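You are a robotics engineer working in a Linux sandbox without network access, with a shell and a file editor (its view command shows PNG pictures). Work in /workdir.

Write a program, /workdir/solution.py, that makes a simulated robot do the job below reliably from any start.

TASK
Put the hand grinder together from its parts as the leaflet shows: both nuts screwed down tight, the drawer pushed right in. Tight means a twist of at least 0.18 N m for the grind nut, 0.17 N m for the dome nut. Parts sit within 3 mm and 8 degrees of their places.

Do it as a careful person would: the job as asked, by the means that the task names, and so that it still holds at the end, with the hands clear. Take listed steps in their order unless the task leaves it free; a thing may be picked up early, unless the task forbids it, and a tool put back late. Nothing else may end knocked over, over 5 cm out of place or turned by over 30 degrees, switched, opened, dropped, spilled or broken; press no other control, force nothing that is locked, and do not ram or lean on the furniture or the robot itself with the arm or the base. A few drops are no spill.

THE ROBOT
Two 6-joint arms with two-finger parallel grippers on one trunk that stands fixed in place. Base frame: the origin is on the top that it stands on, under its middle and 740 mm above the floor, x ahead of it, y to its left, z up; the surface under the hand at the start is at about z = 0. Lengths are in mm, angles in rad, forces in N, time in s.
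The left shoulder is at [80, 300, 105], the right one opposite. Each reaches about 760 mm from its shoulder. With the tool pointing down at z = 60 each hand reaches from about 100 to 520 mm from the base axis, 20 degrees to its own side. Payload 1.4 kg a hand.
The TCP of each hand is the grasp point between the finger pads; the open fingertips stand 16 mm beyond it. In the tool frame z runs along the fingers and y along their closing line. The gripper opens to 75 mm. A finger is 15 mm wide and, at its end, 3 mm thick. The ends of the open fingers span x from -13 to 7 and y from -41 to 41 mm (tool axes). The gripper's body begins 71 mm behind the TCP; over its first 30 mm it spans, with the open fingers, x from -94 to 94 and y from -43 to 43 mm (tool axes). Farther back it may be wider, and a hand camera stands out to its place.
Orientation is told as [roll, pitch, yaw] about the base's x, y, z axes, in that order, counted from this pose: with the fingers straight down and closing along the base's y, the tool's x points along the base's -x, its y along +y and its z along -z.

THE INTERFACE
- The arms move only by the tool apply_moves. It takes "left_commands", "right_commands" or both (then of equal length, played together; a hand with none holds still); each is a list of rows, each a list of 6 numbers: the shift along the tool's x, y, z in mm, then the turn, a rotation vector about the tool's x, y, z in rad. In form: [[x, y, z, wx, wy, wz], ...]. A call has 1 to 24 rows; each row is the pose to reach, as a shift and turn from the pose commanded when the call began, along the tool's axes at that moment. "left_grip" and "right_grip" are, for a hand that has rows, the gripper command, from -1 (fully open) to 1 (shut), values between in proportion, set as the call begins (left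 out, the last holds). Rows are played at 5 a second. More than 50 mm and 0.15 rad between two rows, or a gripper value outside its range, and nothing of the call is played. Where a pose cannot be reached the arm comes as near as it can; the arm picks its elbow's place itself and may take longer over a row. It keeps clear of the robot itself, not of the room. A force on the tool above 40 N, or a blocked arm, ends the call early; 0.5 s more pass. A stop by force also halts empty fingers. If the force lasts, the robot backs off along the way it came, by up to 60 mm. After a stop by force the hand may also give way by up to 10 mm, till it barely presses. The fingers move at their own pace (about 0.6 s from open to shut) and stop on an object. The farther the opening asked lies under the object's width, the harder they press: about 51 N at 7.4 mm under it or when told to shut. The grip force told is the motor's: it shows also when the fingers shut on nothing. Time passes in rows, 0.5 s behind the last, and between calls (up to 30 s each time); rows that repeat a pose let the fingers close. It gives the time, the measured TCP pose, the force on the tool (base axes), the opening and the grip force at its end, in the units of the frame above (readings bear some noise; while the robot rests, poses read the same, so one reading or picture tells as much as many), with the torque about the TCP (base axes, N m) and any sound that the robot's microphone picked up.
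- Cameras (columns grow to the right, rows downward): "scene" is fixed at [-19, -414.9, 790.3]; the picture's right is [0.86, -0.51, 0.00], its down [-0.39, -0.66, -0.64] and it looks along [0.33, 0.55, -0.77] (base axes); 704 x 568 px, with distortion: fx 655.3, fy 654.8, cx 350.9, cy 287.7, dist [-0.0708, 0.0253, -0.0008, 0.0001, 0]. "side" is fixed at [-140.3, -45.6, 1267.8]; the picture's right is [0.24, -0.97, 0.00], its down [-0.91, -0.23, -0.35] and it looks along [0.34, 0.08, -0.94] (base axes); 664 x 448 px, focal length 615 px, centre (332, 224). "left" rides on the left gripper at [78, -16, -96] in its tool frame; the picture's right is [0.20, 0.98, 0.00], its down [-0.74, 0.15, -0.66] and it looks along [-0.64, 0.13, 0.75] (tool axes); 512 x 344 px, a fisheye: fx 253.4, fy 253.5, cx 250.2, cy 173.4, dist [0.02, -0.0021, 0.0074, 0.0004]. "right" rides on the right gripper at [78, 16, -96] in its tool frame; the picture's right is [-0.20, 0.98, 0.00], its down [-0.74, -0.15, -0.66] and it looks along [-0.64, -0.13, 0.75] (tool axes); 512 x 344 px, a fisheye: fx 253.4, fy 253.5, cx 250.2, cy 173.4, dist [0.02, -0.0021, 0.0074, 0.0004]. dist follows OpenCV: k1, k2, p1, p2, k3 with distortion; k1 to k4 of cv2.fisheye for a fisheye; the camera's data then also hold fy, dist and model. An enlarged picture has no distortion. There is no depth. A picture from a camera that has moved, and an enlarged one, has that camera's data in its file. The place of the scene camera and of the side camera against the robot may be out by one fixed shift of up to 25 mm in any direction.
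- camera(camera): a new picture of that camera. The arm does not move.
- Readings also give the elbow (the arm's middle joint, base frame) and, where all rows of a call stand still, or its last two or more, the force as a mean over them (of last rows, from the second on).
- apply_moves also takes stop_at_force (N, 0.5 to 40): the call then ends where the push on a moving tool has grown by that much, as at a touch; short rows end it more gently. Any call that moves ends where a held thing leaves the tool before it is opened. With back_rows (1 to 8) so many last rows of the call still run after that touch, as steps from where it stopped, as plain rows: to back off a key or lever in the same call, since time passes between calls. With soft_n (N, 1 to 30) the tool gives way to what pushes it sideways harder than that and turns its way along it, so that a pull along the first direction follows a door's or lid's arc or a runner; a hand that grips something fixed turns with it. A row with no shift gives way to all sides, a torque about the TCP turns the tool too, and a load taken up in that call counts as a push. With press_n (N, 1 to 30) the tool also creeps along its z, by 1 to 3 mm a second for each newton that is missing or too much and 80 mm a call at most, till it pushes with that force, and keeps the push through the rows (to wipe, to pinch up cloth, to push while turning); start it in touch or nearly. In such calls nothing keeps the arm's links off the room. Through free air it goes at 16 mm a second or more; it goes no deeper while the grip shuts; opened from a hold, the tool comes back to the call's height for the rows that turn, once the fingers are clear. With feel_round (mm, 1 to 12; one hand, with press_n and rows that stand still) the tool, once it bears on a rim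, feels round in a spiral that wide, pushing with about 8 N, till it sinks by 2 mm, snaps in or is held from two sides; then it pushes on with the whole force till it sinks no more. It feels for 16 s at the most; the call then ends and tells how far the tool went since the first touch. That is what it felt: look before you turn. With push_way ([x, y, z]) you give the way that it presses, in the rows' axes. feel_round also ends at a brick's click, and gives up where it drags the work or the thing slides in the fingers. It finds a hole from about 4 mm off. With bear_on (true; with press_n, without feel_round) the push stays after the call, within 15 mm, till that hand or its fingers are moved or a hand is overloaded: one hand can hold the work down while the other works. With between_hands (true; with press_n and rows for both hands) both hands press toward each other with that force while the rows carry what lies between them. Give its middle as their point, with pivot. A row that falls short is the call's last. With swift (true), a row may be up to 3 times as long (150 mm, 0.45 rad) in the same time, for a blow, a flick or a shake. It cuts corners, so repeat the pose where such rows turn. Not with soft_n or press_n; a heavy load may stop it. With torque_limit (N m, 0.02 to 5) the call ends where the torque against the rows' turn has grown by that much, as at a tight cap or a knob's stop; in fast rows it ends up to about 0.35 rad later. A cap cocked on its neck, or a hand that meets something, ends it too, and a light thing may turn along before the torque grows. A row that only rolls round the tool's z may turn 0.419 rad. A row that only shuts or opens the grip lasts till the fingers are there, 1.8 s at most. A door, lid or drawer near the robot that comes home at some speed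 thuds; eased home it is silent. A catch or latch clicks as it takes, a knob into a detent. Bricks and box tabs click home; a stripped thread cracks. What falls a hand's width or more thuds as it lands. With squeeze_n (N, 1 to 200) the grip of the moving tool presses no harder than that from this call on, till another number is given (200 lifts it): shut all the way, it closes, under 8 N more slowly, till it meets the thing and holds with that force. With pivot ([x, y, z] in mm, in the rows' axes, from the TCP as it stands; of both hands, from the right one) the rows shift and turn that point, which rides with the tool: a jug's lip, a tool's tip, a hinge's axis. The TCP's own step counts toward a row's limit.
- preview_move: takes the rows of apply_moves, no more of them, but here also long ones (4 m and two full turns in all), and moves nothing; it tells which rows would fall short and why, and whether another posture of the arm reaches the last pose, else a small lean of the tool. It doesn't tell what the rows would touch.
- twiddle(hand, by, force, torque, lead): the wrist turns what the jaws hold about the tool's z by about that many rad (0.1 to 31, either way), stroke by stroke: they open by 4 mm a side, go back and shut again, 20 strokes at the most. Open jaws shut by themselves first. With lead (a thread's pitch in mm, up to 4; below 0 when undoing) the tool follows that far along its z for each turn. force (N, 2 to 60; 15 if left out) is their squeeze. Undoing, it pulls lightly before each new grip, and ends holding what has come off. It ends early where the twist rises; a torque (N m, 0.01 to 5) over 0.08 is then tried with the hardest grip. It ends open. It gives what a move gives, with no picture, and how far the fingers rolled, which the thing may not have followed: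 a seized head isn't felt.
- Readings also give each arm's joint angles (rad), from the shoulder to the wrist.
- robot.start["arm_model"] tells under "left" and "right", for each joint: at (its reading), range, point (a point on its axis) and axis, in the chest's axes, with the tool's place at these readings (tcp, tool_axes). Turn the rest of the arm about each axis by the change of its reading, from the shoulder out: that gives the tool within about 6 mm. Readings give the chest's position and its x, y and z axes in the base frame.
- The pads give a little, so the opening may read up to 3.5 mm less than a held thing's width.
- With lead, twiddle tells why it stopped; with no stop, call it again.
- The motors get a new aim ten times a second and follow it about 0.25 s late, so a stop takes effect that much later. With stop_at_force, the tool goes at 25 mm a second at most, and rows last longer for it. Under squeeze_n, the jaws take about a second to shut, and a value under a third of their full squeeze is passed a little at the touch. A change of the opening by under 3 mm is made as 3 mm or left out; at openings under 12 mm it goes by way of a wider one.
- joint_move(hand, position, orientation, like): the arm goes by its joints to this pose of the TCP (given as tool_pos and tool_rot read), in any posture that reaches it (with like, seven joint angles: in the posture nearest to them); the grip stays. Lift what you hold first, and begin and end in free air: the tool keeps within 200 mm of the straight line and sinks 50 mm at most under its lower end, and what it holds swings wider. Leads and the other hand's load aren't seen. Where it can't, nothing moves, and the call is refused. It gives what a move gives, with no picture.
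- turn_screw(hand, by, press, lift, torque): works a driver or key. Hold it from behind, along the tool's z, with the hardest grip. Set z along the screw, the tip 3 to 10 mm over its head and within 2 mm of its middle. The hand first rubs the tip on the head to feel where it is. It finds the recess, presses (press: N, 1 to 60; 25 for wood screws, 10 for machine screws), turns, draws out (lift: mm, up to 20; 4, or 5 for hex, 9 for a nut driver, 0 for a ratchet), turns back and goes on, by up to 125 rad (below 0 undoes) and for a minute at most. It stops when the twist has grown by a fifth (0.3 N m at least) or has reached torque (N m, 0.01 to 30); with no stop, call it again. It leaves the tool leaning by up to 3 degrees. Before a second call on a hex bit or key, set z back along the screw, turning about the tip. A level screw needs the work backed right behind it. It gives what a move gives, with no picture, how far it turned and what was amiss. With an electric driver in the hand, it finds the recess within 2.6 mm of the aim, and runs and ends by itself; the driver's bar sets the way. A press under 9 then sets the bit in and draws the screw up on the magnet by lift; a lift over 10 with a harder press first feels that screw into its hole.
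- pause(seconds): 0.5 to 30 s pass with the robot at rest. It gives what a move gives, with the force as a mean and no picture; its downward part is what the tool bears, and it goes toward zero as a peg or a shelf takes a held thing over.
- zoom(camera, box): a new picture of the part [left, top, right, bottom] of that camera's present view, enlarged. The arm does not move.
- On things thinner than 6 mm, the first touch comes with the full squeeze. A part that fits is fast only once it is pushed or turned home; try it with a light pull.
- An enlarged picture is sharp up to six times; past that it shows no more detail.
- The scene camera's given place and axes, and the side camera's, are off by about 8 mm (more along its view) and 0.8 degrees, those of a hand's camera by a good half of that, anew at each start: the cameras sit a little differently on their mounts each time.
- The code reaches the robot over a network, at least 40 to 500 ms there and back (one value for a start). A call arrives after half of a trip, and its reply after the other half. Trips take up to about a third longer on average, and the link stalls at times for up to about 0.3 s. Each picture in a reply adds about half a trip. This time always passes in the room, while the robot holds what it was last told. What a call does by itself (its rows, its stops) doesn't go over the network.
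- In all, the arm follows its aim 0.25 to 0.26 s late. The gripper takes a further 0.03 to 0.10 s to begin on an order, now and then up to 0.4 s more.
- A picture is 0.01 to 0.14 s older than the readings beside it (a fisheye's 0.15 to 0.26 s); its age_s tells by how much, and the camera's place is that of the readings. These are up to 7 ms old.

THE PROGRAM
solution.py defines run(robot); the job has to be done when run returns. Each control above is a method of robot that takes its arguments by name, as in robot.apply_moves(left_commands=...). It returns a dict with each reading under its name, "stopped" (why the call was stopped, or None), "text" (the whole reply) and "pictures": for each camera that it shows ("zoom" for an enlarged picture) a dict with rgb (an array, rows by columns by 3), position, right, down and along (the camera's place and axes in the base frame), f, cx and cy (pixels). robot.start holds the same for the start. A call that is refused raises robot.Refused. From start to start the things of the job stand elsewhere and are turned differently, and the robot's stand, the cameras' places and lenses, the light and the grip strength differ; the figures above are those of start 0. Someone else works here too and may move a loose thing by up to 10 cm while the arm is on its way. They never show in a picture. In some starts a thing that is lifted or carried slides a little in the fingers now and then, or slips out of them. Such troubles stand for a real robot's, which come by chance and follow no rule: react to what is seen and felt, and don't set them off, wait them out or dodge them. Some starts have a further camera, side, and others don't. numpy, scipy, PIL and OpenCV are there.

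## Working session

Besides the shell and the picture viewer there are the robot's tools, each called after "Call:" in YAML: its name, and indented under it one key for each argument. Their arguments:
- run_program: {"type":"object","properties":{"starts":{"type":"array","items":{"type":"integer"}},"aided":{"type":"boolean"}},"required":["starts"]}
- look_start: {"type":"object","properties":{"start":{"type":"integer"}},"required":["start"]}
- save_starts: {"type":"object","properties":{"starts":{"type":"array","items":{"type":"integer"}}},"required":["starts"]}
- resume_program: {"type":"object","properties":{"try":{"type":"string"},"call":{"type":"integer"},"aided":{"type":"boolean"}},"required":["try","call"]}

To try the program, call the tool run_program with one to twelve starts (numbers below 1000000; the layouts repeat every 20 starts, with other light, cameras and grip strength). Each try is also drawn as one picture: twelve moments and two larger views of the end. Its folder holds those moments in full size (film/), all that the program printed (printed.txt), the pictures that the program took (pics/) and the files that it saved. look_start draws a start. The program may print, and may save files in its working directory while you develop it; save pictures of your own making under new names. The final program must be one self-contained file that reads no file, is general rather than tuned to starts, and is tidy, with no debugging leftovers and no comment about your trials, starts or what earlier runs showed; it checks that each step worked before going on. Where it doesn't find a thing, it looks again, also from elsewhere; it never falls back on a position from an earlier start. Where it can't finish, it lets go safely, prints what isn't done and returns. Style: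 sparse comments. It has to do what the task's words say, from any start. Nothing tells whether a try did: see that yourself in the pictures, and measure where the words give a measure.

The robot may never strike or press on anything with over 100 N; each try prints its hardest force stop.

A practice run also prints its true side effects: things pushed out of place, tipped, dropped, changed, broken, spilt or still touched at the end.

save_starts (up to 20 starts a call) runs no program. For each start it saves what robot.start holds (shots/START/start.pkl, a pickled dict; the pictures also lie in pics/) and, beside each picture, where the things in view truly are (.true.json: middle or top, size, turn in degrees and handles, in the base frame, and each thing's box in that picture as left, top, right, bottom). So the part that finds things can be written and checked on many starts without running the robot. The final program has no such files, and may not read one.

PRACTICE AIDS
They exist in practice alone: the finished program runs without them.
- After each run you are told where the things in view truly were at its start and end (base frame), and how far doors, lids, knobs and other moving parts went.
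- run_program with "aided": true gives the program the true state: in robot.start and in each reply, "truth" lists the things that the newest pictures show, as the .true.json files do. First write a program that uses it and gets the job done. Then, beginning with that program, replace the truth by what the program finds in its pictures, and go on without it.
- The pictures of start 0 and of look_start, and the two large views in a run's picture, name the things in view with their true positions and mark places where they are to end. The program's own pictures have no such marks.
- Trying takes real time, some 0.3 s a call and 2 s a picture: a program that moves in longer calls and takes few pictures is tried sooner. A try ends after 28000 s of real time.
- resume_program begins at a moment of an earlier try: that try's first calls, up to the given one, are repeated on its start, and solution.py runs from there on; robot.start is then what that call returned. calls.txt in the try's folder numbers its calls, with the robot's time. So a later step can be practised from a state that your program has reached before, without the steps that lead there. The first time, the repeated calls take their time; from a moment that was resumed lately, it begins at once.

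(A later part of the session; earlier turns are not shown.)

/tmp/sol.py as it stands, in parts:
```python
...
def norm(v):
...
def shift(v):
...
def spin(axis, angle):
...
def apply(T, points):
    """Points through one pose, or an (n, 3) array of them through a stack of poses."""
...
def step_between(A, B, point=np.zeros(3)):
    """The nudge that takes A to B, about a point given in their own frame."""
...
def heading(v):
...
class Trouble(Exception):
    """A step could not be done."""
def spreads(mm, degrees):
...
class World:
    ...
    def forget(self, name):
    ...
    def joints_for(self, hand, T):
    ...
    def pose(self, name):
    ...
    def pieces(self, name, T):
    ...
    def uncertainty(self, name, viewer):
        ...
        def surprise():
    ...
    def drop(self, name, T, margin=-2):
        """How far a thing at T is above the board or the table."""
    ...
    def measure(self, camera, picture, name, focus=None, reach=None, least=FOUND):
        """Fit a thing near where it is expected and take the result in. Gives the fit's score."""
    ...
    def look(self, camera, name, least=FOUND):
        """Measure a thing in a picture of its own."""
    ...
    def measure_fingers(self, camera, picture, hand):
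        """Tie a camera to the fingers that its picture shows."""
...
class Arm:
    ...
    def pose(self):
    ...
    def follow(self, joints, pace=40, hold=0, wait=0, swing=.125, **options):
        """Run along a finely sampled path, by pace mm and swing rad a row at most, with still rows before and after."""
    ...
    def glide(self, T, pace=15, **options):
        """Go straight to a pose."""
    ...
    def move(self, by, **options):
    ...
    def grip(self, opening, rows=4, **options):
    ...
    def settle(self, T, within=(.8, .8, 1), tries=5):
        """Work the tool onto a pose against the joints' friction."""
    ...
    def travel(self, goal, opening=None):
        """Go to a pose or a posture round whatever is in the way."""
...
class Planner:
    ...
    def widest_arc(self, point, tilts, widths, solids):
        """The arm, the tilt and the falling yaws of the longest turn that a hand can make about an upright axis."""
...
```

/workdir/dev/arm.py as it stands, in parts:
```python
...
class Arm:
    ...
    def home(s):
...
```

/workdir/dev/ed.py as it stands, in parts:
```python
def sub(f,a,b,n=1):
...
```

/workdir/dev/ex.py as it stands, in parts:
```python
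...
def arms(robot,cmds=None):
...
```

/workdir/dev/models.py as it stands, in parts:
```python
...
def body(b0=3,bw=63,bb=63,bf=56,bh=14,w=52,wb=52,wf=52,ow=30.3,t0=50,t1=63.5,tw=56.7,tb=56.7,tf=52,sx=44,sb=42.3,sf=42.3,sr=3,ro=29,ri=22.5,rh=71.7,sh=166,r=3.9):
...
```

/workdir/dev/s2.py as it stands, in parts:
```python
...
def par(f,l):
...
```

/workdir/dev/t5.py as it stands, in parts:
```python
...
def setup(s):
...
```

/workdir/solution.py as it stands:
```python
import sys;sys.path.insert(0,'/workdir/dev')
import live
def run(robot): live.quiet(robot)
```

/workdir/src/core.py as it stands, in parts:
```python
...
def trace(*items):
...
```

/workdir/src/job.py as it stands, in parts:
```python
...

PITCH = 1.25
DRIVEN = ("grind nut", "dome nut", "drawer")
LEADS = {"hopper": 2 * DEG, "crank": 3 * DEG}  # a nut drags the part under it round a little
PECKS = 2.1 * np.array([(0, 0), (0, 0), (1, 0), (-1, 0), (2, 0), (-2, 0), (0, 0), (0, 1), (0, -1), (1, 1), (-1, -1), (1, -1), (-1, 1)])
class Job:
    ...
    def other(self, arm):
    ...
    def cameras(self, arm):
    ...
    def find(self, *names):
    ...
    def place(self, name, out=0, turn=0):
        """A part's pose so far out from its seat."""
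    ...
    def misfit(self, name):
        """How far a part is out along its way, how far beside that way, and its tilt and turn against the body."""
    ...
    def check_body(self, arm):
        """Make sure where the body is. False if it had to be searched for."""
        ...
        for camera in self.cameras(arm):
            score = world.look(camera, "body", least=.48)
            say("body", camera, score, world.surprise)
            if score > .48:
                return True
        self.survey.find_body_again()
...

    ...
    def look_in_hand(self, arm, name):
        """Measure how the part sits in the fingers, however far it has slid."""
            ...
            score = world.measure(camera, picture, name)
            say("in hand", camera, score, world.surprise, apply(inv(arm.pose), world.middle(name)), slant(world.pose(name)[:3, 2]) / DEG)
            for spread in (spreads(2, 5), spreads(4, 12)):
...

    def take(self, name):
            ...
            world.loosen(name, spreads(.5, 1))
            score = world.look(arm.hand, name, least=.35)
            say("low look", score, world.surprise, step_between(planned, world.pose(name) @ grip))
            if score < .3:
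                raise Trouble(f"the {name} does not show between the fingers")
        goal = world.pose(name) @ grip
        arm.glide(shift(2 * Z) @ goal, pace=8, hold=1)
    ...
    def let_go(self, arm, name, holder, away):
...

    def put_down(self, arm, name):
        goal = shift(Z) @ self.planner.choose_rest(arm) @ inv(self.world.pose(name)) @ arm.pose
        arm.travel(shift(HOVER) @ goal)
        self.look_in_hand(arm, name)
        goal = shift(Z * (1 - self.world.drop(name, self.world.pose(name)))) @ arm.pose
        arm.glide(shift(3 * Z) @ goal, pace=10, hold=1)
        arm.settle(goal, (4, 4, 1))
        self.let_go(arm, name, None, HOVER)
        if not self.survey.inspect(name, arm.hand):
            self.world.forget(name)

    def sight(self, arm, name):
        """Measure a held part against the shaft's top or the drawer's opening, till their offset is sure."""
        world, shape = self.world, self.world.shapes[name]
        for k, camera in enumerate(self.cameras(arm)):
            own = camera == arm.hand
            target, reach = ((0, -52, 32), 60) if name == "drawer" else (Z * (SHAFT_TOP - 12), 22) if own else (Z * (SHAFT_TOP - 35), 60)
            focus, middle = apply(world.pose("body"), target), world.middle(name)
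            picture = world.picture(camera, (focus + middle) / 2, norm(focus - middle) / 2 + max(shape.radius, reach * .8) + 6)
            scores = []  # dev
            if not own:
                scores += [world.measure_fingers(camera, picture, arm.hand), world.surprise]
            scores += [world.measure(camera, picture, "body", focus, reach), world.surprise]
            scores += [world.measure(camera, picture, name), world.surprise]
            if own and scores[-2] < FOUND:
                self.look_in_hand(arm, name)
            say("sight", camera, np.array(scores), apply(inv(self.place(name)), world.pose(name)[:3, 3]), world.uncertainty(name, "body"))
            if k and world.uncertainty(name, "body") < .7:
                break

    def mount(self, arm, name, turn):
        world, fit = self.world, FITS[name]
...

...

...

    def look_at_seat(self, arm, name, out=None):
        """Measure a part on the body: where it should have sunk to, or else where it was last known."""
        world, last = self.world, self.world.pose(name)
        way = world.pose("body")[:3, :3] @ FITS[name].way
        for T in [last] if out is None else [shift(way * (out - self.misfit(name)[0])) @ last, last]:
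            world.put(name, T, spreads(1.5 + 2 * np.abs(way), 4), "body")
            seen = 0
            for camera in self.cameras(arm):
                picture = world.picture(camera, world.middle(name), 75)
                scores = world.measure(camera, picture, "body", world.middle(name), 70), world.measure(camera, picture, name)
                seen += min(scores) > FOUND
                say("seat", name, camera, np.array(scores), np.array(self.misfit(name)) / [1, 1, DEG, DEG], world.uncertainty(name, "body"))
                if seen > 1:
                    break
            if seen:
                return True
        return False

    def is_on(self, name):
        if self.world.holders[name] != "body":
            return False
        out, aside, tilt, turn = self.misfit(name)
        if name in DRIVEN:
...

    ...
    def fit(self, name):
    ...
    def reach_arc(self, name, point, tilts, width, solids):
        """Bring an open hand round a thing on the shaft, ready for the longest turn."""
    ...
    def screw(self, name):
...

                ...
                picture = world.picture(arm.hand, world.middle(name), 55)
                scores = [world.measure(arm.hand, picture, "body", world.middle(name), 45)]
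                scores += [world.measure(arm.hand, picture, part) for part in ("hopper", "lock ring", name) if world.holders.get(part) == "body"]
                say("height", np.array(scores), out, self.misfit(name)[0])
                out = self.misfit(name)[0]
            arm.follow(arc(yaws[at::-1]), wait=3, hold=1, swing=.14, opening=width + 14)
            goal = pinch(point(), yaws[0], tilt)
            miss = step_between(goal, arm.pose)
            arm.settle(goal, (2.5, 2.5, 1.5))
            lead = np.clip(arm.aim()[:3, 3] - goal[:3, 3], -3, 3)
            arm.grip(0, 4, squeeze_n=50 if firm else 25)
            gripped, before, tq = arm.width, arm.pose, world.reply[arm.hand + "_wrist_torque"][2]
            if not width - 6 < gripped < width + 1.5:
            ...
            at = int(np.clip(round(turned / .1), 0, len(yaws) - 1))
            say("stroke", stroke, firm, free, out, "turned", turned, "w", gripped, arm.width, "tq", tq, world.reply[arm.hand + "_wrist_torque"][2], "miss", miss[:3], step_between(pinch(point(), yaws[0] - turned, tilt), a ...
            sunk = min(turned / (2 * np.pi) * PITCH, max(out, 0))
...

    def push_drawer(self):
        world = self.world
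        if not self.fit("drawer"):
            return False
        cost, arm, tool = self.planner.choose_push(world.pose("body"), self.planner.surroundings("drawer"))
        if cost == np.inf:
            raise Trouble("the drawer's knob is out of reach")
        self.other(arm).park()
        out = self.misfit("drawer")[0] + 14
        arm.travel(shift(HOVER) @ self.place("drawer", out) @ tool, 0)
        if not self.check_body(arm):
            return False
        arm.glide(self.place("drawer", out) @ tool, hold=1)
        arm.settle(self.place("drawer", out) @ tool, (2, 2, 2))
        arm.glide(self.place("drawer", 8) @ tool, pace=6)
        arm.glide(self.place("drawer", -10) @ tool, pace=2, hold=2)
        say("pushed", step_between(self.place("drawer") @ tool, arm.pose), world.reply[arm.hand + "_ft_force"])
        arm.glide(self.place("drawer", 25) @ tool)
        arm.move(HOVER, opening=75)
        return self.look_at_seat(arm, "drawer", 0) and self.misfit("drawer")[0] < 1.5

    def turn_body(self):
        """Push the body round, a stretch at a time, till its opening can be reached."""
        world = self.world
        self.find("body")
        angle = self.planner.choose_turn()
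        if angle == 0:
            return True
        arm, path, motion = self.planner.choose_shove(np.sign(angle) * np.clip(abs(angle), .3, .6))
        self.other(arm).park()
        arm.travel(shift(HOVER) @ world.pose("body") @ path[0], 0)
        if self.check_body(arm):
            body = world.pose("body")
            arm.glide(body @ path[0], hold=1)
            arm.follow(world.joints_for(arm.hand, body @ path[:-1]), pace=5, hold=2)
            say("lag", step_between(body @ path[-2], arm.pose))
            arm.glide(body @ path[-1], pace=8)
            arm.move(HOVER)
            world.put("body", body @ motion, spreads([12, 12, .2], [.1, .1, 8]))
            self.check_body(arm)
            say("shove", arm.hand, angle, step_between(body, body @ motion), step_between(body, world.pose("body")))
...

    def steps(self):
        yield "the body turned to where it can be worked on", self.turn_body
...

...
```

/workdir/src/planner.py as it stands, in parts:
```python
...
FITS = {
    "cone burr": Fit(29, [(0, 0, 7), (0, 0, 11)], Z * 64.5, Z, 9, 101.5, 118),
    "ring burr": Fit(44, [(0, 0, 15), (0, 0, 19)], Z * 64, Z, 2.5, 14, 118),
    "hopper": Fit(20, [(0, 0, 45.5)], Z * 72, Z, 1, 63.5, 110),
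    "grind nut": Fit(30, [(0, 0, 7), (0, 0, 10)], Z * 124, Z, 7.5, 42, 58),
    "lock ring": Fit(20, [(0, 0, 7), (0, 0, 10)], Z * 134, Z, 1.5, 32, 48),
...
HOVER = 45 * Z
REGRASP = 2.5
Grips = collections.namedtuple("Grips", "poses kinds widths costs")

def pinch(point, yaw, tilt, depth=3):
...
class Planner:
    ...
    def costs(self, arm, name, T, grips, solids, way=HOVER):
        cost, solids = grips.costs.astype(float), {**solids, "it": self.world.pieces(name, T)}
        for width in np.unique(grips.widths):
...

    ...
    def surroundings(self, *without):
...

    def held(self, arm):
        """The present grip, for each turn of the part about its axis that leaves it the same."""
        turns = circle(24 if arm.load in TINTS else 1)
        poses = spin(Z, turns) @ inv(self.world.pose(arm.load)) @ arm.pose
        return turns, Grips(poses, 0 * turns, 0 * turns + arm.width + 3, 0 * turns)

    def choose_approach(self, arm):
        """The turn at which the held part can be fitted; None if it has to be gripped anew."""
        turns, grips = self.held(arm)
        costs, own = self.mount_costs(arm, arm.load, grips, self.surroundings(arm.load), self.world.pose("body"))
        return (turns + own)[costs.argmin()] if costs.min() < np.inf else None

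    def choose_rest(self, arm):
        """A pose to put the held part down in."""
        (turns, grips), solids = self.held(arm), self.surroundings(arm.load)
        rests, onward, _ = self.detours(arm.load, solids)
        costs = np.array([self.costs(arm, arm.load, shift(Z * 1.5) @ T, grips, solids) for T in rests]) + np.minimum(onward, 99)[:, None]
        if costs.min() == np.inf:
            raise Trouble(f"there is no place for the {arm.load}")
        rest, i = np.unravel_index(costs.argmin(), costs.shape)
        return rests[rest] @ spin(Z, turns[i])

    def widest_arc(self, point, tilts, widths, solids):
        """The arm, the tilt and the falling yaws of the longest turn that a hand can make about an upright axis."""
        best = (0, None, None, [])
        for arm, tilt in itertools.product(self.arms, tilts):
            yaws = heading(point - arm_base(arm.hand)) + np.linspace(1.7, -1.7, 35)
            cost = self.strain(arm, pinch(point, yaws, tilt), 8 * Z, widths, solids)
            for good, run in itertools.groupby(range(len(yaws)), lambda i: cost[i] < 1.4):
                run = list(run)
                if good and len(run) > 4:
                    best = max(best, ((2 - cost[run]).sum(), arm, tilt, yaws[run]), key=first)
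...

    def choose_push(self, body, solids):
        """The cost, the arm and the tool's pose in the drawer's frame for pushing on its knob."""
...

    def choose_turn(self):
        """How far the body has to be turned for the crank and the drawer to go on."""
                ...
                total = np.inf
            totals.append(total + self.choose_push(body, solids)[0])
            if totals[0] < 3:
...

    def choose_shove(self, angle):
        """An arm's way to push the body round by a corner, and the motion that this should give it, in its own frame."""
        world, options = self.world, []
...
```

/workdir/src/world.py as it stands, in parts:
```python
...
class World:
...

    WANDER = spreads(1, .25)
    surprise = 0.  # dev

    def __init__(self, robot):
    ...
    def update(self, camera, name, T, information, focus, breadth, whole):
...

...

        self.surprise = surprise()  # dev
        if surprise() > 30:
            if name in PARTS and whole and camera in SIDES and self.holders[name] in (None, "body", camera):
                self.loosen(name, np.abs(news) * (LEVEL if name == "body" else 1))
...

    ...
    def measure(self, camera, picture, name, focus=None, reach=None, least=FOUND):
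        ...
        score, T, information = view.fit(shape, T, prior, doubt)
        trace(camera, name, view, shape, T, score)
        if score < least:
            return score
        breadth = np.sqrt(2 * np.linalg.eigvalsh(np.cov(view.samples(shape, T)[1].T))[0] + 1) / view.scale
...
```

```bash
cd /workdir && cat dev/ed.py dev/t5.py
python3 - <<'E'
import sys;sys.path.insert(0,'dev')
from ed import *
sub('planner','Grips = collections.namedtuple("Grips", "poses kinds widths costs")','''KNOB = np.array([0, -23.6, 21.5])
Grips = collections.namedtuple("Grips", "poses kinds widths costs taken", defaults=[False])''')
sub('planner','''        cost, solids = grips.costs.astype(float), {**solids, "it": self.world.pieces(name, T)}''','''        cost, solids = grips.costs.astype(float), {**solids, "it": [] if grips.taken else self.world.pieces(name, T)}''')
s=open('src/planner.py').read()
a=s.index('    def held(self, arm):');b=s.index('    def widest_arc')
s=s[:a]+'''    def held(self, arm):
        """The present grip, for each turn of the part about its axis that leaves it the same."""
        turns = circle(24 if arm.load in TINTS else 1)
        poses = spin(Z, turns) @ inv(self.world.pose(arm.load)) @ arm.pose
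        return turns, Grips(poses, 0 * turns, 0 * turns + arm.width + 1, 0 * turns, True)

    def choose_approach(self, arm):
        """The turn at which the held part can be fitted; None if it has to be gripped anew."""
        (turns, grips), solids = self.held(arm), self.surroundings(arm.load)
        for slack in (0, 3):
            costs, own = self.mount_costs(arm, arm.load, grips, solids, shift(Z * slack) @ self.world.pose("body"))
            if costs.min() < np.inf:
                return (turns + own)[costs.argmin()]
        return None

    def choose_rest(self, arm):
        """A pose to let go of the held part in, as little above the ground as the fingers allow."""
        (turns, grips), solids = self.held(arm), self.surroundings(arm.load)
        rests, onward, _ = self.detours(arm.load, solids)
        options = []
        for height in (1, 3, 5, 8, 12, 20):
            for T, rest in zip(shift(Z * height) @ rests, np.minimum(onward, 20) + height):
                if not options or rest < min(options, key=first)[0]:
                    costs = self.costs(arm, arm.load, T, grips, solids)
                    options.append((costs.min() + rest, T @ spin(Z, turns[costs.argmin()])))
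        cost, T = min(options, key=first)
        if cost == np.inf:
            raise Trouble(f"there is no place for the {arm.load}")
        return T

'''+s[b:]
a=s.index('    def choose_push(self');b=s.index('    def choose_turn')
s=s[:a]+'''    def choose_knob_grip(self, body, solids):
        """The cost, the arm and the tool's pose in the drawer's frame for sliding it in by its knob."""
        roll, tilt = np.array(list(itertools.product(np.linspace(-.8, .8, 9), (.8, .9, 1)))).T
        tools = shift(KNOB) @ spin(Y, roll) @ pinch(0 * Z, np.pi / 2, tilt, 4)
        places = body @ shift(FITS["drawer"].seat) @ tools
        costs = [self.strain(arm, places, -55 * body[:3, 1], (18, 36), solids) + np.abs(roll) for arm in self.arms]
        side, i = np.unravel_index(np.argmin(costs), np.shape(costs))
        return np.min(costs), self.arms[side], tools[i]

'''+s[b:]
s=s.replace('self.choose_push(body','self.choose_knob_grip(body')
a=s.index('\n    def choose_shove')
open('dev/old_shove.txt','w').write(s[a:])
s=s[:a]
open('src/planner.py','w').write(s)

s=open('src/job.py').read()
a=s.index('    def put_down(');b=s.index('    def mount(')
s=s[:a]+'''    def put_down(self, arm, name):
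        world, rest = self.world, self.planner.choose_rest(arm)
        arm.travel(shift(HOVER) @ rest @ inv(world.pose(name)) @ arm.pose)
        self.look_in_hand(arm, name)
        goal = shift(Z * (world.drop(name, rest) - world.drop(name, world.pose(name)))) @ arm.pose
        arm.glide(shift(3 * Z) @ goal, pace=10, hold=1)
        arm.settle(goal, (4, 4, 1))
        self.let_go(arm, name, None, HOVER)
        if not self.survey.inspect(name, arm.hand):
            world.forget(name)

    def sight(self, arm, name):
        """Measure a held part against the shaft's top or the drawer's opening, till their offset is sure."""
        world, shape = self.world, self.world.shapes[name]
        for k, camera in enumerate(self.cameras(arm)):
            own = camera == arm.hand
            target, reach = ((0, -52, 32), 60) if name == "drawer" else (Z * (SHAFT_TOP - 12), 22) if own else (Z * (SHAFT_TOP - 35), 60)
            focus, middle = apply(world.pose("body"), target), world.middle(name)
            picture = world.picture(camera, (focus + middle) / 2, norm(focus - middle) / 2 + max(shape.radius, reach * .8) + 6)
            if not own:
                world.measure_fingers(camera, picture, arm.hand)
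            world.measure(camera, picture, "body", focus, reach)
            if world.measure(camera, picture, name) < FOUND and own:
                self.look_in_hand(arm, name)
            say("sight", camera, world.scores(), apply(inv(self.place(name)), world.pose(name)[:3, 3]), world.uncertainty(name, "body"))
            if k and world.uncertainty(name, "body") < .7:
                break

'''+s[b:]
a=s.index('    def look_at_seat(');b=s.index('    def is_on(')
s=s[:a]+'''    def look_at_seat(self, arm, name, out=None):
        """Measure a part on the body: where it was last known, or where it should have sunk to if it shows better there."""
        world, last, spread = self.world, self.world.pose(name), spreads(1.5 + 2 * np.abs(FITS[name].way), 4)
        fall = world.pose("body")[:3, :3] @ FITS[name].way * (0 if out is None else out - self.misfit(name)[0])
        guesses = inv(world.pose("body")) @ shift(np.linspace(fall, 0, int(norm(fall) / 6 + 1.7))) @ last
        focus, pictures = world.middle(name) + fall / 2, []
        for camera in self.cameras(arm):
            picture = world.picture(camera, focus, 75)
            if world.measure(camera, picture, "body", focus, 70) > FOUND:
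                pictures.append((camera, picture))

        def scores(guess, least):
            world.put(name, world.pose("body") @ guess, spread, "body")
            return np.array([world.measure(*sight, name, least=least) for sight in pictures])

        world.scores()  # dev
        best = max(guesses, key=lambda guess: norm(scores(guess, np.inf))) if len(guesses) > 1 else guesses[0]
        seen = (scores(best, FOUND) > FOUND).any()
        say("seat", name, [camera[:2] for camera, _ in pictures], world.scores(), np.array(self.misfit(name)) / [1, 1, DEG, DEG], world.uncertainty(name, "body"))
        return seen

'''+s[b:]
a=s.index('    def push_drawer(');b=s.index('    def steps(')
s=s[:a]+'''    def push_drawer(self):
        """Take the drawer by its knob, so that it does not droop and jam, and slide it home."""
        world = self.world
        if not self.fit("drawer"):
            return False
        cost, arm, tool = self.planner.choose_knob_grip(world.pose("body"), self.planner.surroundings("drawer"))
        if cost == np.inf:
            raise Trouble("the drawer's knob is out of reach")

        def at_knob():
            return shift(apply(world.pose("drawer"), KNOB) - apply(self.place("drawer"), KNOB)) @ self.place("drawer") @ tool

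        def left_to_go():
            return -apply(inv(self.place("drawer")) @ arm.pose @ inv(tool), KNOB)[1] + KNOB[1]

        self.other(arm).park()
        arm.travel(shift(HOVER) @ at_knob(), 38)
        if not self.check_body(arm):
            return False
        world.look(arm.hand, "drawer")
        arm.glide(at_knob(), hold=1)
        arm.settle(at_knob(), (1.5, 1.5, 1.5))
        arm.grip(0, 6, squeeze_n=20)
        say("knob", arm.hand, cost, arm.width, left_to_go())
        inward, out = world.pose("body")[:3, 1], self.misfit("drawer")[0]
        if 12 < arm.width < 20:
            for mark in np.linspace(out, 2, int(out / 16) + 2):
                arm.move(inward * max(left_to_go() - mark, 0), pace=4, hold=1)
                arm.settle(shift(Z) @ self.place("drawer", mark) @ tool, (3, 3, 1.2), 3)
                say("slid", mark, left_to_go(), step_between(self.place("drawer", mark) @ tool, arm.pose), world.reply[arm.hand + "_ft_force"])
                if left_to_go() > mark + 8:
                    break
            else:
                arm.move(10 * inward + 4 * Z, pace=2, hold=2)
                say("pushed", step_between(self.place("drawer") @ tool, arm.pose), world.reply[arm.hand + "_ft_force"])
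            world.put("drawer", self.place("drawer", max(left_to_go(), 0)), spreads(2, 3), "body")
        arm.grip(36)
        arm.move(HOVER / 2 - 35 * inward)
        arm.move(HOVER / 2, opening=75)
        return self.look_at_seat(arm, "drawer") and self.misfit("drawer")[0] < 1.7

    def turn_body(self):
        """Turn the body by its collar, a stretch at a time, till its opening can be reached."""
        world = self.world
        self.find("body")
        angle = self.planner.choose_turn()
        if angle == 0:
            return True

        def collar():
            return apply(world.pose("body"), 70.5 * Z)

        arm, tilt, yaws = self.reach_arc("body", collar, (.75, .85), 58, self.planner.surroundings())
        sweep = min(abs(angle) + .1, np.ptp(yaws)) * np.sign(angle)
        middle, point = yaws[len(yaws) // 2], collar()
        arc = pinch(point, middle + np.linspace(-sweep, sweep, 21) / 2, tilt)
        arm.follow(world.joints_for(arm.hand, shift(3 * Z) @ arc[10::-1]), hold=1)
        arm.settle(arc[0], (1.5, 1.5, .6))
        arm.grip(0, 6, squeeze_n=200)
        say("collar", arm.width, sweep, step_between(arc[0], arm.pose))
        if arm.width > 52:
            before = arm.pose
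            # with most of its weight taken off its feet, the body turns easily
            arm.move(Z * LIFT, pace=6, hold=1)
            say("lifted", arm.width, step_between(arc[0], arm.pose), world.reply[arm.hand + "_ft_force"])
            arm.follow(world.joints_for(arm.hand, shift(Z * LIFT) @ arc), swing=.07, hold=1)
            say("swung", arm.width, step_between(arc[-1], arm.pose), world.reply[arm.hand + "_ft_force"], world.reply[arm.hand + "_wrist_torque"])
            drift = (arm.pose @ inv(arc[-1]) @ shift(point))[:3, 3] - point
            arm.glide(shift(drift * [1, 1, 0]) @ arc[-1], pace=5, hold=1)
            world.put("body", shift(drift * [1, 1, 0]) @ world.pose("body") @ spin(Z, step_between(before, arm.pose)[5]), spreads([6, 6, .2], [.1, .1, 6]))
        arm.grip(75)
        arm.move(110 * Z)
        expected = world.pose("body")  # dev
        self.check_body(arm)
        say("turned", angle, step_between(expected, world.pose("body")), world.pose("body")[:3, 3])
        return False

'''+s[b:]
s=s.replace('PITCH = 1.25\n','PITCH = 1.25\nLIFT = 24\n')
s=s.replace('''                scores = [world.measure(arm.hand, picture, "body", world.middle(name), 45)]
                scores += [world.measure(arm.hand, picture, part) for part in ("hopper", "lock ring", name) if world.holders.get(part) == "body"]
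                say("height", np.array(scores), out, self.misfit(name)[0])
''','''                world.measure(arm.hand, picture, "body", world.middle(name), 45)
                for part in ("hopper", "lock ring", name):
                    if world.holders.get(part) == "body":
                        world.measure(arm.hand, picture, part)
                say("height", world.scores(), out, self.misfit(name)[0])
''')
s=s.replace('''            miss = step_between(goal, arm.pose)
''','')
s=s.replace('''gripped, before, tq = arm.width, arm.pose, world.reply[arm.hand + "_wrist_torque"][2]''','gripped, before = arm.width, arm.pose')
a=s.index('            say("stroke"');b=s.index('\n',a)
s=s[:a]+'            say("stroke", stroke, firm, free, out, "turned", turned, "w", gripped, arm.width)'+s[b:]
s=s.replace('''            score = world.look(camera, "body", least=.48)
            say("body", camera, score, world.surprise)
            if score > .48:
                return True''','''            if world.look(camera, "body", least=.48) > .48:
                say("body", camera, world.scores())
                return True
        say("body lost", world.scores())''')
s=s.replace('''            score = world.look(arm.hand, name, least=.35)
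            say("low look", score, world.surprise, step_between(planned, world.pose(name) @ grip))
            if score < .3:
                raise Trouble(f"the {name} does not show between the fingers")
''','''            if world.look(arm.hand, name, least=.35) < .3:
                say("low look", world.scores())
                raise Trouble(f"the {name} does not show between the fingers")
            say("low look", world.scores(), step_between(planned, world.pose(name) @ grip))
''')
s=s.replace('say("in hand", camera, score, world.surprise,','say("in hand", camera, world.scores(),')
open('src/job.py','w').write(s)
sub('world','''    surprise = 0.  # dev
''','''    surprise, log = 0., []  # dev

    def scores(self):  # dev
        text, self.log[:] = "<" + " ".join(self.log[-16:]) + ">", []  # dev
        return text  # dev
''')
sub('world','''        trace(camera, name, view, shape, T, score)
''','''        trace(camera, name, view, shape, T, score)
        self.log.append(name[0] + "%02d" % (100 * score))  # dev
''')
sub('world','''        self.surprise = surprise()  # dev
''','''        self.surprise = surprise()  # dev
        self.log[-1] += "!%d" % self.surprise * bool(self.surprise > 15)  # dev
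''')
E
sed -i 's/cut -c1-150/cut -c1-170/' dev/lg
```

```text
def sub(f,a,b,n=1):
    f='/workdir/src/'+f+'.py';s=open(f).read();assert s.count(a)==n,(f,a,s.count(a));open(f,'w').write(s.replace(a,b))
def between(f,a,b,new):
    f='/workdir/src/'+f+'.py';s=open(f).read();i=s.index(a);j=s.index(b,i+1) if b else len(s);open(f,'w').write(s[:i]+new+s[j:])
from s2 import *
from planner import *
import planner
planner.say=lambda *a:None
def setup(s):
    w=pickle.load(open(f'../data/w{s}.pkl','rb'));Arm.take_command=lambda self:None;A=[Arm(w,h) for h in SIDES]
    for n in PARTS:
        if n in w.anchors: w.put(n,w.laid(n,w.pose(n)),spreads(1,1))
    return w,A,Planner(w,A)
def f(s):
    w,A,P=setup(s);t0=time.time();a=P.choose_turn();out=[f'{s} turn {a/DEG:.0f} ({time.time()-t0:.0f}s)'];w.put('body',w.pose('body')@spin(Z,a),spreads(1,1))
    for n,fit in FITS.items():
        o=n[:4]+':'
        try:
          for k in range(4):
            if n not in w.anchors: o+='missing';break
            arm,G,wd=P.choose_grip(n);T=w.pose(n);q0=w.joints[arm.hand];w.joints[arm.hand]=w.joints_for(arm.hand,T@G);w.widths[arm.hand]=wd-1;w.put(n,T,spreads(1,1),arm.hand)
            turn=P.choose_approach(arm);rest=P.choose_rest(arm) if turn is None else None;o+=f'{arm.hand[0]}{slant(-G[:3,2])/DEG:.0f}/{slant(-(T@G)[:3,2])/DEG:.0f}'+('F' if wd!=fit.width else '')
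            w.joints[arm.hand]=q0
            if rest is None: break
            w.put(n,rest,spreads(1,1));o+=f'>({rest[0,3]:.0f},{rest[1,3]:.0f})'
        except Trouble as e: o+='FAIL '+str(e)
        w.put(n,w.pose('body')@shift(fit.seat),spreads(1,1),'body')
        if 'nut' in n:
            sol=P.surroundings(n);arm,tilt,yaws=P.widest_arc(apply(w.pose(n),Z*(7 if n[0]=='g' else 8.5)),(.55,.7,.85),(fit.width,fit.width+14),sol)
            o+=f' arc {arm and arm.hand[0]} {tilt} {np.ptp(yaws) if len(yaws) else 0:.1f}'
        out.append(o)
    print(*out,f'{time.time()-t0:.0f}s',flush=True)
if __name__=='__main__': par(f,[int(a) for a in sys.argv[1:]])
```

```bash
cd /workdir/dev && cat > t9.py <<'E'
from t5 import *
def f(s):
    w,A,P=setup(s);t0=time.time();a=P.choose_turn();o=f'{s} turn {a/DEG:.0f}'
    if a:
        arm,tilt,yaws=P.widest_arc(apply(w.pose('body'),70.5*Z),(.75,.85),(58,72),P.surroundings());o+=f' arc {arm and arm.hand[0]} {tilt} {np.ptp(yaws) if len(yaws) else 0:.1f}'
    w.put('body',w.pose('body')@spin(Z,a),spreads(1,1))
    for n,fit in FITS.items(): w.put(n,w.pose('body')@shift(fit.seat),spreads(1,1),'body')
    c,arm,T=P.choose_knob_grip(w.pose('body'),P.surroundings('drawer'));print(o,'knob',round(c,2),arm.hand,T[:3,2].round(2),'yaw',round(heading(w.pose('body')[:3,0])/DEG),flush=True)
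if __name__=='__main__': par(f,[int(a) for a in sys.argv[1:]])
E
nproc; python3 t9.py $(ls ../data | grep ^w | tr -dc '0-9\n') | sort
```

```text
2
20 turn 90 arc r 0.85 2.6 knob 0.21 left [ 0.    0.72 -0.7 ] yaw -132
21 turn 0 knob 0.68 right [ 0.14  0.72 -0.68] yaw 24
22 turn 0 knob 0.64 left [ 0.    0.72 -0.7 ] yaw -91
23 turn 0 knob 1.04 left [ 0.    0.72 -0.7 ] yaw 164
24 turn 0 knob 0.97 left [ 0.    0.72 -0.7 ] yaw -98
25 turn 0 knob 0.23 right [ 0.    0.78 -0.62] yaw -85
26 turn -120 arc l 0.85 2.8 knob 0.26 right [ 0.    0.72 -0.7 ] yaw -33
27 turn 0 knob 0.3 left [ 0.    0.72 -0.7 ] yaw -109
28 turn 0 knob 0.2 left [ 0.    0.78 -0.62] yaw -94
29 turn 0 knob 0.22 right [ 0.    0.72 -0.7 ] yaw -38
30 turn 90 arc l 0.85 2.8 knob 0.13 left [ 0.    0.78 -0.62] yaw -135
31 turn 0 knob 0.38 right [ 0.    0.72 -0.7 ] yaw -86
32 turn 0 knob 0.47 left [ 0.    0.72 -0.7 ] yaw 170
33 turn 0 knob 0.31 right [ 0.    0.72 -0.7 ] yaw -15
34 turn 0 knob 0.38 right [ 0.    0.72 -0.7 ] yaw -83
35 turn 0 knob 0.36 right [ 0.    0.72 -0.7 ] yaw -1
39 turn 0 knob 0.41 left [ 0.    0.72 -0.7 ] yaw -174
```

```bash
cd /workdir && dev/stub - x 1 && cat solution.py
```

```text
import sys;sys.path.insert(0,'/workdir/dev')
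import live
def run(robot): live.quiet(robot,stop=1)
```

Call:
run_program:
  starts: [80,86,90]

```text
start 80: the program ran to its end; ended at 116 s after 45 calls; force stops 0; side effects: none; picture: runs/040_start80/film.png
truly, at the start (base frame, mm): hand grinder body middle [395.0, 14.0, 93.0], turned 139.0 degrees; cone burr middle [224.0, 151.0, 21.0], turned 167.0 degrees; ring burr middle [305.0, 310.0, 17.0], turned 61.0 degrees; copper hopper middle [458.0, 165.0, 36.0], turned 120.0 degrees; lock ring middle [220.0, -65.0, 15.0], turned -154.0 degrees; hand grinder crank middle [228.0, 59.0, 28.0], turned 90.0 degrees; hand grinder drawer middle [371.0, -134.0, 31.0], turned -101.0 degrees; grind nut middle [191.0, -27.0, 15.0], turned 0.0 degrees; dome nut middle [198.0, -176.0, 20.0], turned 154.0 degrees; green staff t-shirt middle [462.0, 492.0, 40.0], its own corners (two of the hem, then the upper outer ends) [[515.0, 377.0, 2.0], [345.0, 520.0, 2.0], [349.0, 502.0, 19.0], [515.0, 488.0, 1.0]], the middle of its top edge [395.0, 555.0, 11.0], 14% lying open; grinder parts board middle [333.0, 42.0, 5.0], turned -101.0 degrees; grinder leaflet middle [629.0, 44.0, 133.0], turned -95.0 degrees
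truly, at the end (base frame, mm): hand grinder body middle [383.0, 6.0, 93.0], turned 167.0 degrees; cone burr middle [224.0, 151.0, 21.0], turned 167.0 degrees; ring burr middle [305.0, 310.0, 17.0], turned 61.0 degrees; copper hopper middle [458.0, 165.0, 36.0], turned 120.0 degrees; lock ring middle [220.0, -65.0, 15.0], turned -154.0 degrees; hand grinder crank middle [228.0, 59.0, 28.0], turned 90.0 degrees; hand grinder drawer middle [371.0, -134.0, 31.0], turned -101.0 degrees; grind nut middle [191.0, -27.0, 15.0], turned 0.0 degrees; dome nut middle [198.0, -176.0, 20.0], turned 154.0 degrees; grinder parts board middle [333.0, 42.0, 5.0], turned -101.0 degrees; grinder leaflet middle [629.0, 44.0, 133.0], turned -95.0 degrees
#### step 1 fit ('cone burr',) call 45 cpu 60

start 86: the program ran to its end; ended at 134 s after 49 calls; force stops 0; side effects: none; picture: runs/040_start86/film.png
truly, at the start (base frame, mm): hand grinder body middle [391.0, 33.0, 93.0], turned 87.0 degrees; cone burr middle [268.0, 24.0, 21.0], turned -110.0 degrees; ring burr middle [205.0, 146.0, 20.0], turned 13.0 degrees; copper hopper middle [276.0, -91.0, 36.0], turned 97.0 degrees; lock ring middle [163.0, 11.0, 5.0], turned -88.0 degrees; hand grinder crank middle [270.0, 203.0, 28.0], turned 100.0 degrees; hand grinder drawer middle [425.0, -136.0, 31.0], turned 35.0 degrees; grind nut middle [192.0, -37.0, 15.0], turned 141.0 degrees; dome nut middle [239.0, -174.0, 20.0], turned -166.0 degrees; green staff t-shirt middle [324.0, 455.0, 40.0], its own corners (two of the hem, then the upper outer ends) [[401.0, 355.0, 2.0], [204.0, 456.0, 2.0], [212.0, 440.0, 19.0], [377.0, 463.0, 1.0]], the middle of its top edge [246.0, 501.0, 11.0], 14% lying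 open; grinder parts board middle [318.0, -3.0, 5.0], turned -83.0 degrees; grinder leaflet middle [591.0, -15.0, 133.0], turned -82.0 degrees; label printer cover middle [758.0, 471.0, 246.0], turned to -0.0 degrees (shut 0.0, open 100.0); coffee filter bag middle [786.0, 134.0, 168.0], turned 108.0 degrees
truly, at the end (base frame, mm): hand grinder body middle [377.0, 27.0, 93.0], turned 75.0 degrees; cone burr middle [268.0, 24.0, 21.0], turned -110.0 degrees; ring burr middle [205.0, 146.0, 20.0], turned 13.0 degrees; copper hopper middle [276.0, -91.0, 36.0], turned 97.0 degrees; lock ring middle [163.0, 11.0, 5.0], turned -88.0 degrees; hand grinder crank middle [270.0, 203.0, 28.0], turned 100.0 degrees; hand grinder drawer middle [425.0, -136.0, 31.0], turned 35.0 degrees; grind nut middle [192.0, -37.0, 15.0], turned 141.0 degrees; dome nut middle [239.0, -174.0, 20.0], turned -166.0 degrees; grinder parts board middle [318.0, -3.0, 5.0], turned -83.0 degrees; grinder leaflet middle [591.0, -15.0, 133.0], turned -82.0 degrees; coffee filter bag middle [786.0, 134.0, 168.0], turned 108.0 degrees
truly, parts that move: label printer cover turns from 0 (shut) to 100 (open) degrees: -0 at the start, -0 to -0 on the way, -0 at the end
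#### step 1 fit ('cone burr',) call 49 cpu 63

start 90: the program ran to its end; ended at 115 s after 45 calls; force stops 0; side effects: none; picture: runs/040_start90/film.png
truly, at the start (base frame, mm): hand grinder body middle [387.0, 105.0, 93.0], turned 135.0 degrees; cone burr middle [367.0, 426.0, 11.0], turned 27.0 degrees; ring burr middle [288.0, 293.0, 15.0], turned -76.0 degrees; copper hopper middle [536.0, 198.0, 36.0], turned -16.0 degrees; lock ring middle [320.0, 216.0, 15.0], turned -107.0 degrees; hand grinder crank middle [212.0, 117.0, 28.0], turned 129.0 degrees; hand grinder drawer middle [298.0, -31.0, 31.0], turned 61.0 degrees; grind nut middle [273.0, 189.0, 15.0], turned -179.0 degrees; dome nut middle [182.0, 8.0, 20.0], turned 127.0 degrees; grinder parts board middle [376.0, 154.0, 5.0], turned -130.0 degrees; grinder leaflet middle [493.0, -128.0, 133.0], turned -132.0 degrees; green staff t-shirt middle [724.0, 449.0, 40.0], its own corners (two of the hem, then the upper outer ends) [[702.0, 325.0, 2.0], [644.0, 539.0, 2.0], [637.0, 522.0, 19.0], [765.0, 416.0, 1.0]], the middle of its top edge [705.0, 538.0, 11.0], 14% lying open
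truly, at the end (base frame, mm): hand grinder body middle [368.0, 81.0, 93.0], turned -144.0 degrees; cone burr middle [367.0, 426.0, 11.0], turned 27.0 degrees; ring burr middle [288.0, 293.0, 15.0], turned -76.0 degrees; copper hopper middle [536.0, 198.0, 36.0], turned -16.0 degrees; lock ring middle [320.0, 216.0, 15.0], turned -107.0 degrees; hand grinder crank middle [212.0, 117.0, 28.0], turned 129.0 degrees; hand grinder drawer middle [298.0, -31.0, 31.0], turned 61.0 degrees; grind nut middle [273.0, 189.0, 15.0], turned -179.0 degrees; dome nut middle [182.0, 8.0, 20.0], turned 127.0 degrees; grinder parts board middle [376.0, 154.0, 5.0], turned -130.0 degrees; grinder leaflet middle [493.0, -128.0, 133.0], turned -132.0 degrees
#### step 1 fit ('cone burr',) call 45 cpu 61
```

```bash
cd /workdir; for s in 80 86 90; do echo == $s; dev/lg 040_start$s 0 1; done
```

```text
== 80
#### step 0 turn_body () call 28 cpu 55
turn costs [inf inf inf inf 2.99 inf 3.06 inf 2.99 inf 2.93 inf 2.86 inf 3.13 4.17 3.46 3.87 3.72 3.82 3.66 3.76 3.6 3.7]
arc right 0.85 [2.03 -0.57]
body left <b60 b59 b71 b78 b78 b66 b72 h79 d68 c75 r70 d67 l75 c67 g58 b77>
collar 56.7 1.67 [-0.34 -1.85 0.71 -0.01 -0. -0.01]
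lifted 56.7 [-3.32 -2.36 2.05 -0.01 0.05 -0.01] [-0.7, -3.4, -6.1]
stopped: stopped in row 12 (right hand): the held thing left the tool; the commanded pose is now the measured one
swung 6.5 [-7.08 3.45 22.07 -0. 0.01 -0.87] [-0.9, -0.3, 0.5] [0.1, 0.0, 0.04]
body left <b48!17>
turned 1.57 [-11.26 -6.68 -0.01 0. 0. 0.37] [398.49 9.57 10.]
turn costs [1.62]
Done: the body turned to where it can be worked on
== 86
#### step 0 turn_body () call 32 cpu 59
turn costs [inf inf inf inf inf inf inf 4.54 inf 3.34 4.21 3.36 3.48 3.29 3.49 3.23 3.42 3.28 3.34 3.6 3.43 3.93 3.77 4.1]
arc left 0.85 [0.64 -2.06]
body right <b69 b67!24 b78 b72 b76 b74!32 b68 h78 d61!88 c78 l76 d72 g63 r62 c72 b76>
collar 57.0 -2.19 [3.43 -3.67 2.2 -0.01 -0.01 -0.01]
lifted 57.0 [2.33 -4.43 4.23 -0. 0.02 -0.01] [3.4, 0.9, -7.4]
stopped: stopped in row 7 (left hand): the held thing left the tool; the commanded pose is now the measured one
swung 5.9 [-8.7 -21.03 28.99 -0.05 0.04 1.8] [-1.2, 0.5, 0.3] [-0.25, 0.01, -0.08]
body right <b52!38>
turned -2.09 [-16.36 6.53 0.02 -0. 0. 0.44] [382.32 33.68 10.05]
turn costs [1.6]
Done: the body turned to where it can be worked on
== 90
#### step 0 turn_body () call 28 cpu 57
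turn costs [inf inf inf inf inf inf 3.14 inf 3.21 inf 3.07 inf 2.9 inf 2.97 inf 3.3 inf 3.65 3.64 3.8 3.59 3.75 3.69]
arc left 0.85 [0.88 -1.92]
body right <b73 b59!36 b85 b73 b76 b71!82 b76 h80 d66 c72 l71 d69 r75 g57 c70 b76>
collar 56.6 1.67 [-2.87 -1.13 -1.79 -0.01 0.01 -0.]
lifted 56.6 [-6.32 4.21 -0.39 0.04 0.03 -0.01] [-1.9, -1.8, -9.4]
stopped: stopped in row 24 (left hand): the held thing left the tool; the commanded pose is now the measured one
swung 4.3 [-0.55 -7.65 22.18 -0.02 0. -0.02] [0.0, 1.2, -0.1] [-0.1, 0.01, 0.0]
body right <b73!25>
turned 1.57 [-20.27 -12.19 -0.02 -0. 0. -0.24] [372.23 87.12 9.96]
turn costs [1.38]
Done: the body turned to where it can be worked on
```

```bash
cd /workdir && dev/lg 037_start46 0 1 | grep -v -E '^(body|turn costs|arc|shaft)' | sed -n 5,30p | cut -c1-130; dev/lg 037_start50 0 1 | grep -v -E '^(body|turn costs|shaft)' | cut -c1-130; python3 dev/mont.py 3 .6 runs/040_start86/film/{07,08,09}*.png runs/040_start86/pics/$(ls runs/040_start86/pics | grep png | tail -2 | head -1) runs/040_start86/pics/$(ls runs/040_start86/pics | grep png | tail -1) runs/040_start80/pics/$(ls runs/040_start80/pics | grep png | tail -1)
```

```text
turned [-1.32 2.75 1.8 1.78 0.91 0.61] [-1.7, -1.3, -3.8] 7.4
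found body side 0.79 [388.84 34.85 92.98] 0.05
lift [0. 0. 3. 0. 0. 0.] [0.9 -2.26 -0.97 -0.18 -0.17 -0.05] [-2.4, 2.8, -0.1]
lift [-0.4 0.62 1.95 -0.52 -0.75 -0.35] [0.9 -2.26 8.03 -0.18 -0.17 -0.05] [-2.6, 3.1, -4.1]
lift [-0.29 0.72 1.45 -0.46 -0.61 -0.32] [0.51 -1.64 15.97 -0.7 -0.92 -0.4] [-0.1, 0.4, -3.5]
lift [-1.39 0.03 0.84 -0.42 -0.72 -0.26] [0.22 -0.91 23.43 -1.16 -1.53 -0.71] [-6.1, 6.3, -10.4]
turned [-2.4 2.22 3.9 1.88 0.72 -0.27] [8.5, -7.7, -0.5] 7.4
found body side 0.78 [389.44 36.82 92.98] 0.05
lift [0. 0. 3. 0. 0. 0.] [0.79 -2.2 -0.15 -0.28 -0.11 0.08] [-2.3, 2.7, 0.2]
lift [-0.49 0.52 2.05 -0.47 -0.73 -0.56] [0.79 -2.2 8.85 -0.28 -0.11 0.08] [-3.7, 3.6, -2.4]
lift [-0.58 0.63 1.24 -0.47 -0.73 -0.56] [0.3 -1.68 16.9 -0.75 -0.84 -0.49] [-0.5, 0.3, -3.3]
lift [-0.91 0.84 0.26 -0.31 -0.55 0.13] [-0.28 -1.05 24.14 -1.22 -1.57 -1.05] [7.7, -6.6, -0.7]
turned [-2.12 3.94 3.21 2.01 0.63 0.03] [-2.8, 2.4, -6.5] 7.4
found body side 0.75 [389.23 38.87 93.01] 0.03
lift [0. 0. 3. 0. 0. 0.] [0.31 -2.3 -1.14 -0.4 -0.03 0.25] [0.2, -0.3, 1.4]
lift [0. 0.01 2.57 -0.26 -0.53 -0.25] [0.31 -2.3 7.86 -0.4 -0.03 0.25] [-4.1, 3.3, -5.9]
lift [-1.29 1.03 1.34 -0.43 -0.97 -0.53] [0.31 -2.29 16.43 -0.65 -0.56 -0.01] [-1.9, 3.4, -7.8]
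lift [-1.19 0.83 0.66 -0.23 -0.58 -0.42] [-0.98 -1.26 23.77 -1.09 -1.52 -0.54] [3.1, -0.9, -6.1]
turned [1.69 1.52 2.13 1.32 0.17 0.58] [-1.1, 1.3, -8.0] 7.4
found body side 0.78 [394.61 38.08 93.02] 0.02
lift [0. 0. 3. 0. 0. 0.] [-0.29 -2.82 -1.9 -0.11 0.13 -0.11] [-0.8, 1.9, -0.5]
lift [-0.39 0.42 1.97 -0.25 -0.53 -0.42] [-0.29 -2.82 7.1 -0.11 0.13 -0.11] [-2.5, 2.8, -4.9]
lift [-1.41 1.04 0.83 -0.59 -0.85 -0.22] [-0.68 -2.4 15.07 -0.36 -0.4 -0.54] [0.3, 0.0, -4.4]
turned [5.14 2.52 1.58 1.32 0.2 0.77] [-2.4, 4.9, -9.0] 7.4
found body side 0.78 [404.31 38.62 93.02] 0.03
lift [0. 0. 3. 0. 0. 0.] [0.11 -2.22 -1.63 -0.53 0.14 -0.38] [1.2, 0.2, 0.7]
#### step 0 turn_body () call 31 cpu 86
arc left 0.3 [0.77 -1.83]
lift [0. 0. 3. 0. 0. 0.] [1.8 0.19 -1.79 0.35 -0.15 0.06] [-1.2, 0.2, 0.5]
lift [-0.2 0.1 2.46 -0.43 -0.44 0.34] [1.8 0.19 7.21 0.35 -0.15 0.06] [-4.7, 0.9, -6.0]
lift [-1.01 0.41 1.65 -0.55 -0.69 0.3] [1.6 0.29 15.67 -0.08 -0.59 0.4] [-2.1, 0.9, -7.2]
lift [-1.51 0.32 0.94 -0.52 -0.8 0.22] [0.59 0.7 23.32 -0.63 -1.28 0.7] [7.1, -4.5, -2.4]
turned [-7.14 0.7 2.25 -0.24 3.33 0.38] [-7.5, 4.6, -11.3] 7.6
found body side 0.74 [380.28 100.54 93.] 0.06
found drawer right 0.7 [296.72 -30.93 30.14] 0.13
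arc left 0.3 [0.85 -1.95]
lift [0. 0. 3. 0. 0. 0.] [1.41 0.27 -0.6 0.17 -0.25 0.07] [-1.7, 0.4, -0.5]
lift [-0.31 0.01 2.55 -0.57 -0.47 0.26] [1.41 0.27 8.4 0.17 -0.25 0.07] [-3.7, 0.7, -5.1]
lift [-0.71 0.11 1.94 -0.69 -0.68 0.31] [1.1 0.28 16.96 -0.4 -0.72 0.33] [-1.7, 0.6, -7.4]
lift [-1.01 0.02 1.44 -0.65 -0.79 0.29] [0.39 0.39 24.9 -1.09 -1.4 0.65] [-2.2, 0.4, -9.9]
lift [-1.21 0.12 0.94 -0.68 -0.68 0.14] [-0.61 0.41 32.33 -1.74 -2.19 0.94] [0.3, -0.7, -12.4]
turned [-15.83 -1.09 3.03 -0.44 4.38 -0.44] [-0.5, -0.6, -10.1] 7.6
found body side 0.77 [363.67 94.94 92.98] 0.08
found drawer right 0.71 [296.77 -30.95 30.15] 0.12
Done: the body turned to where it can be worked on
```

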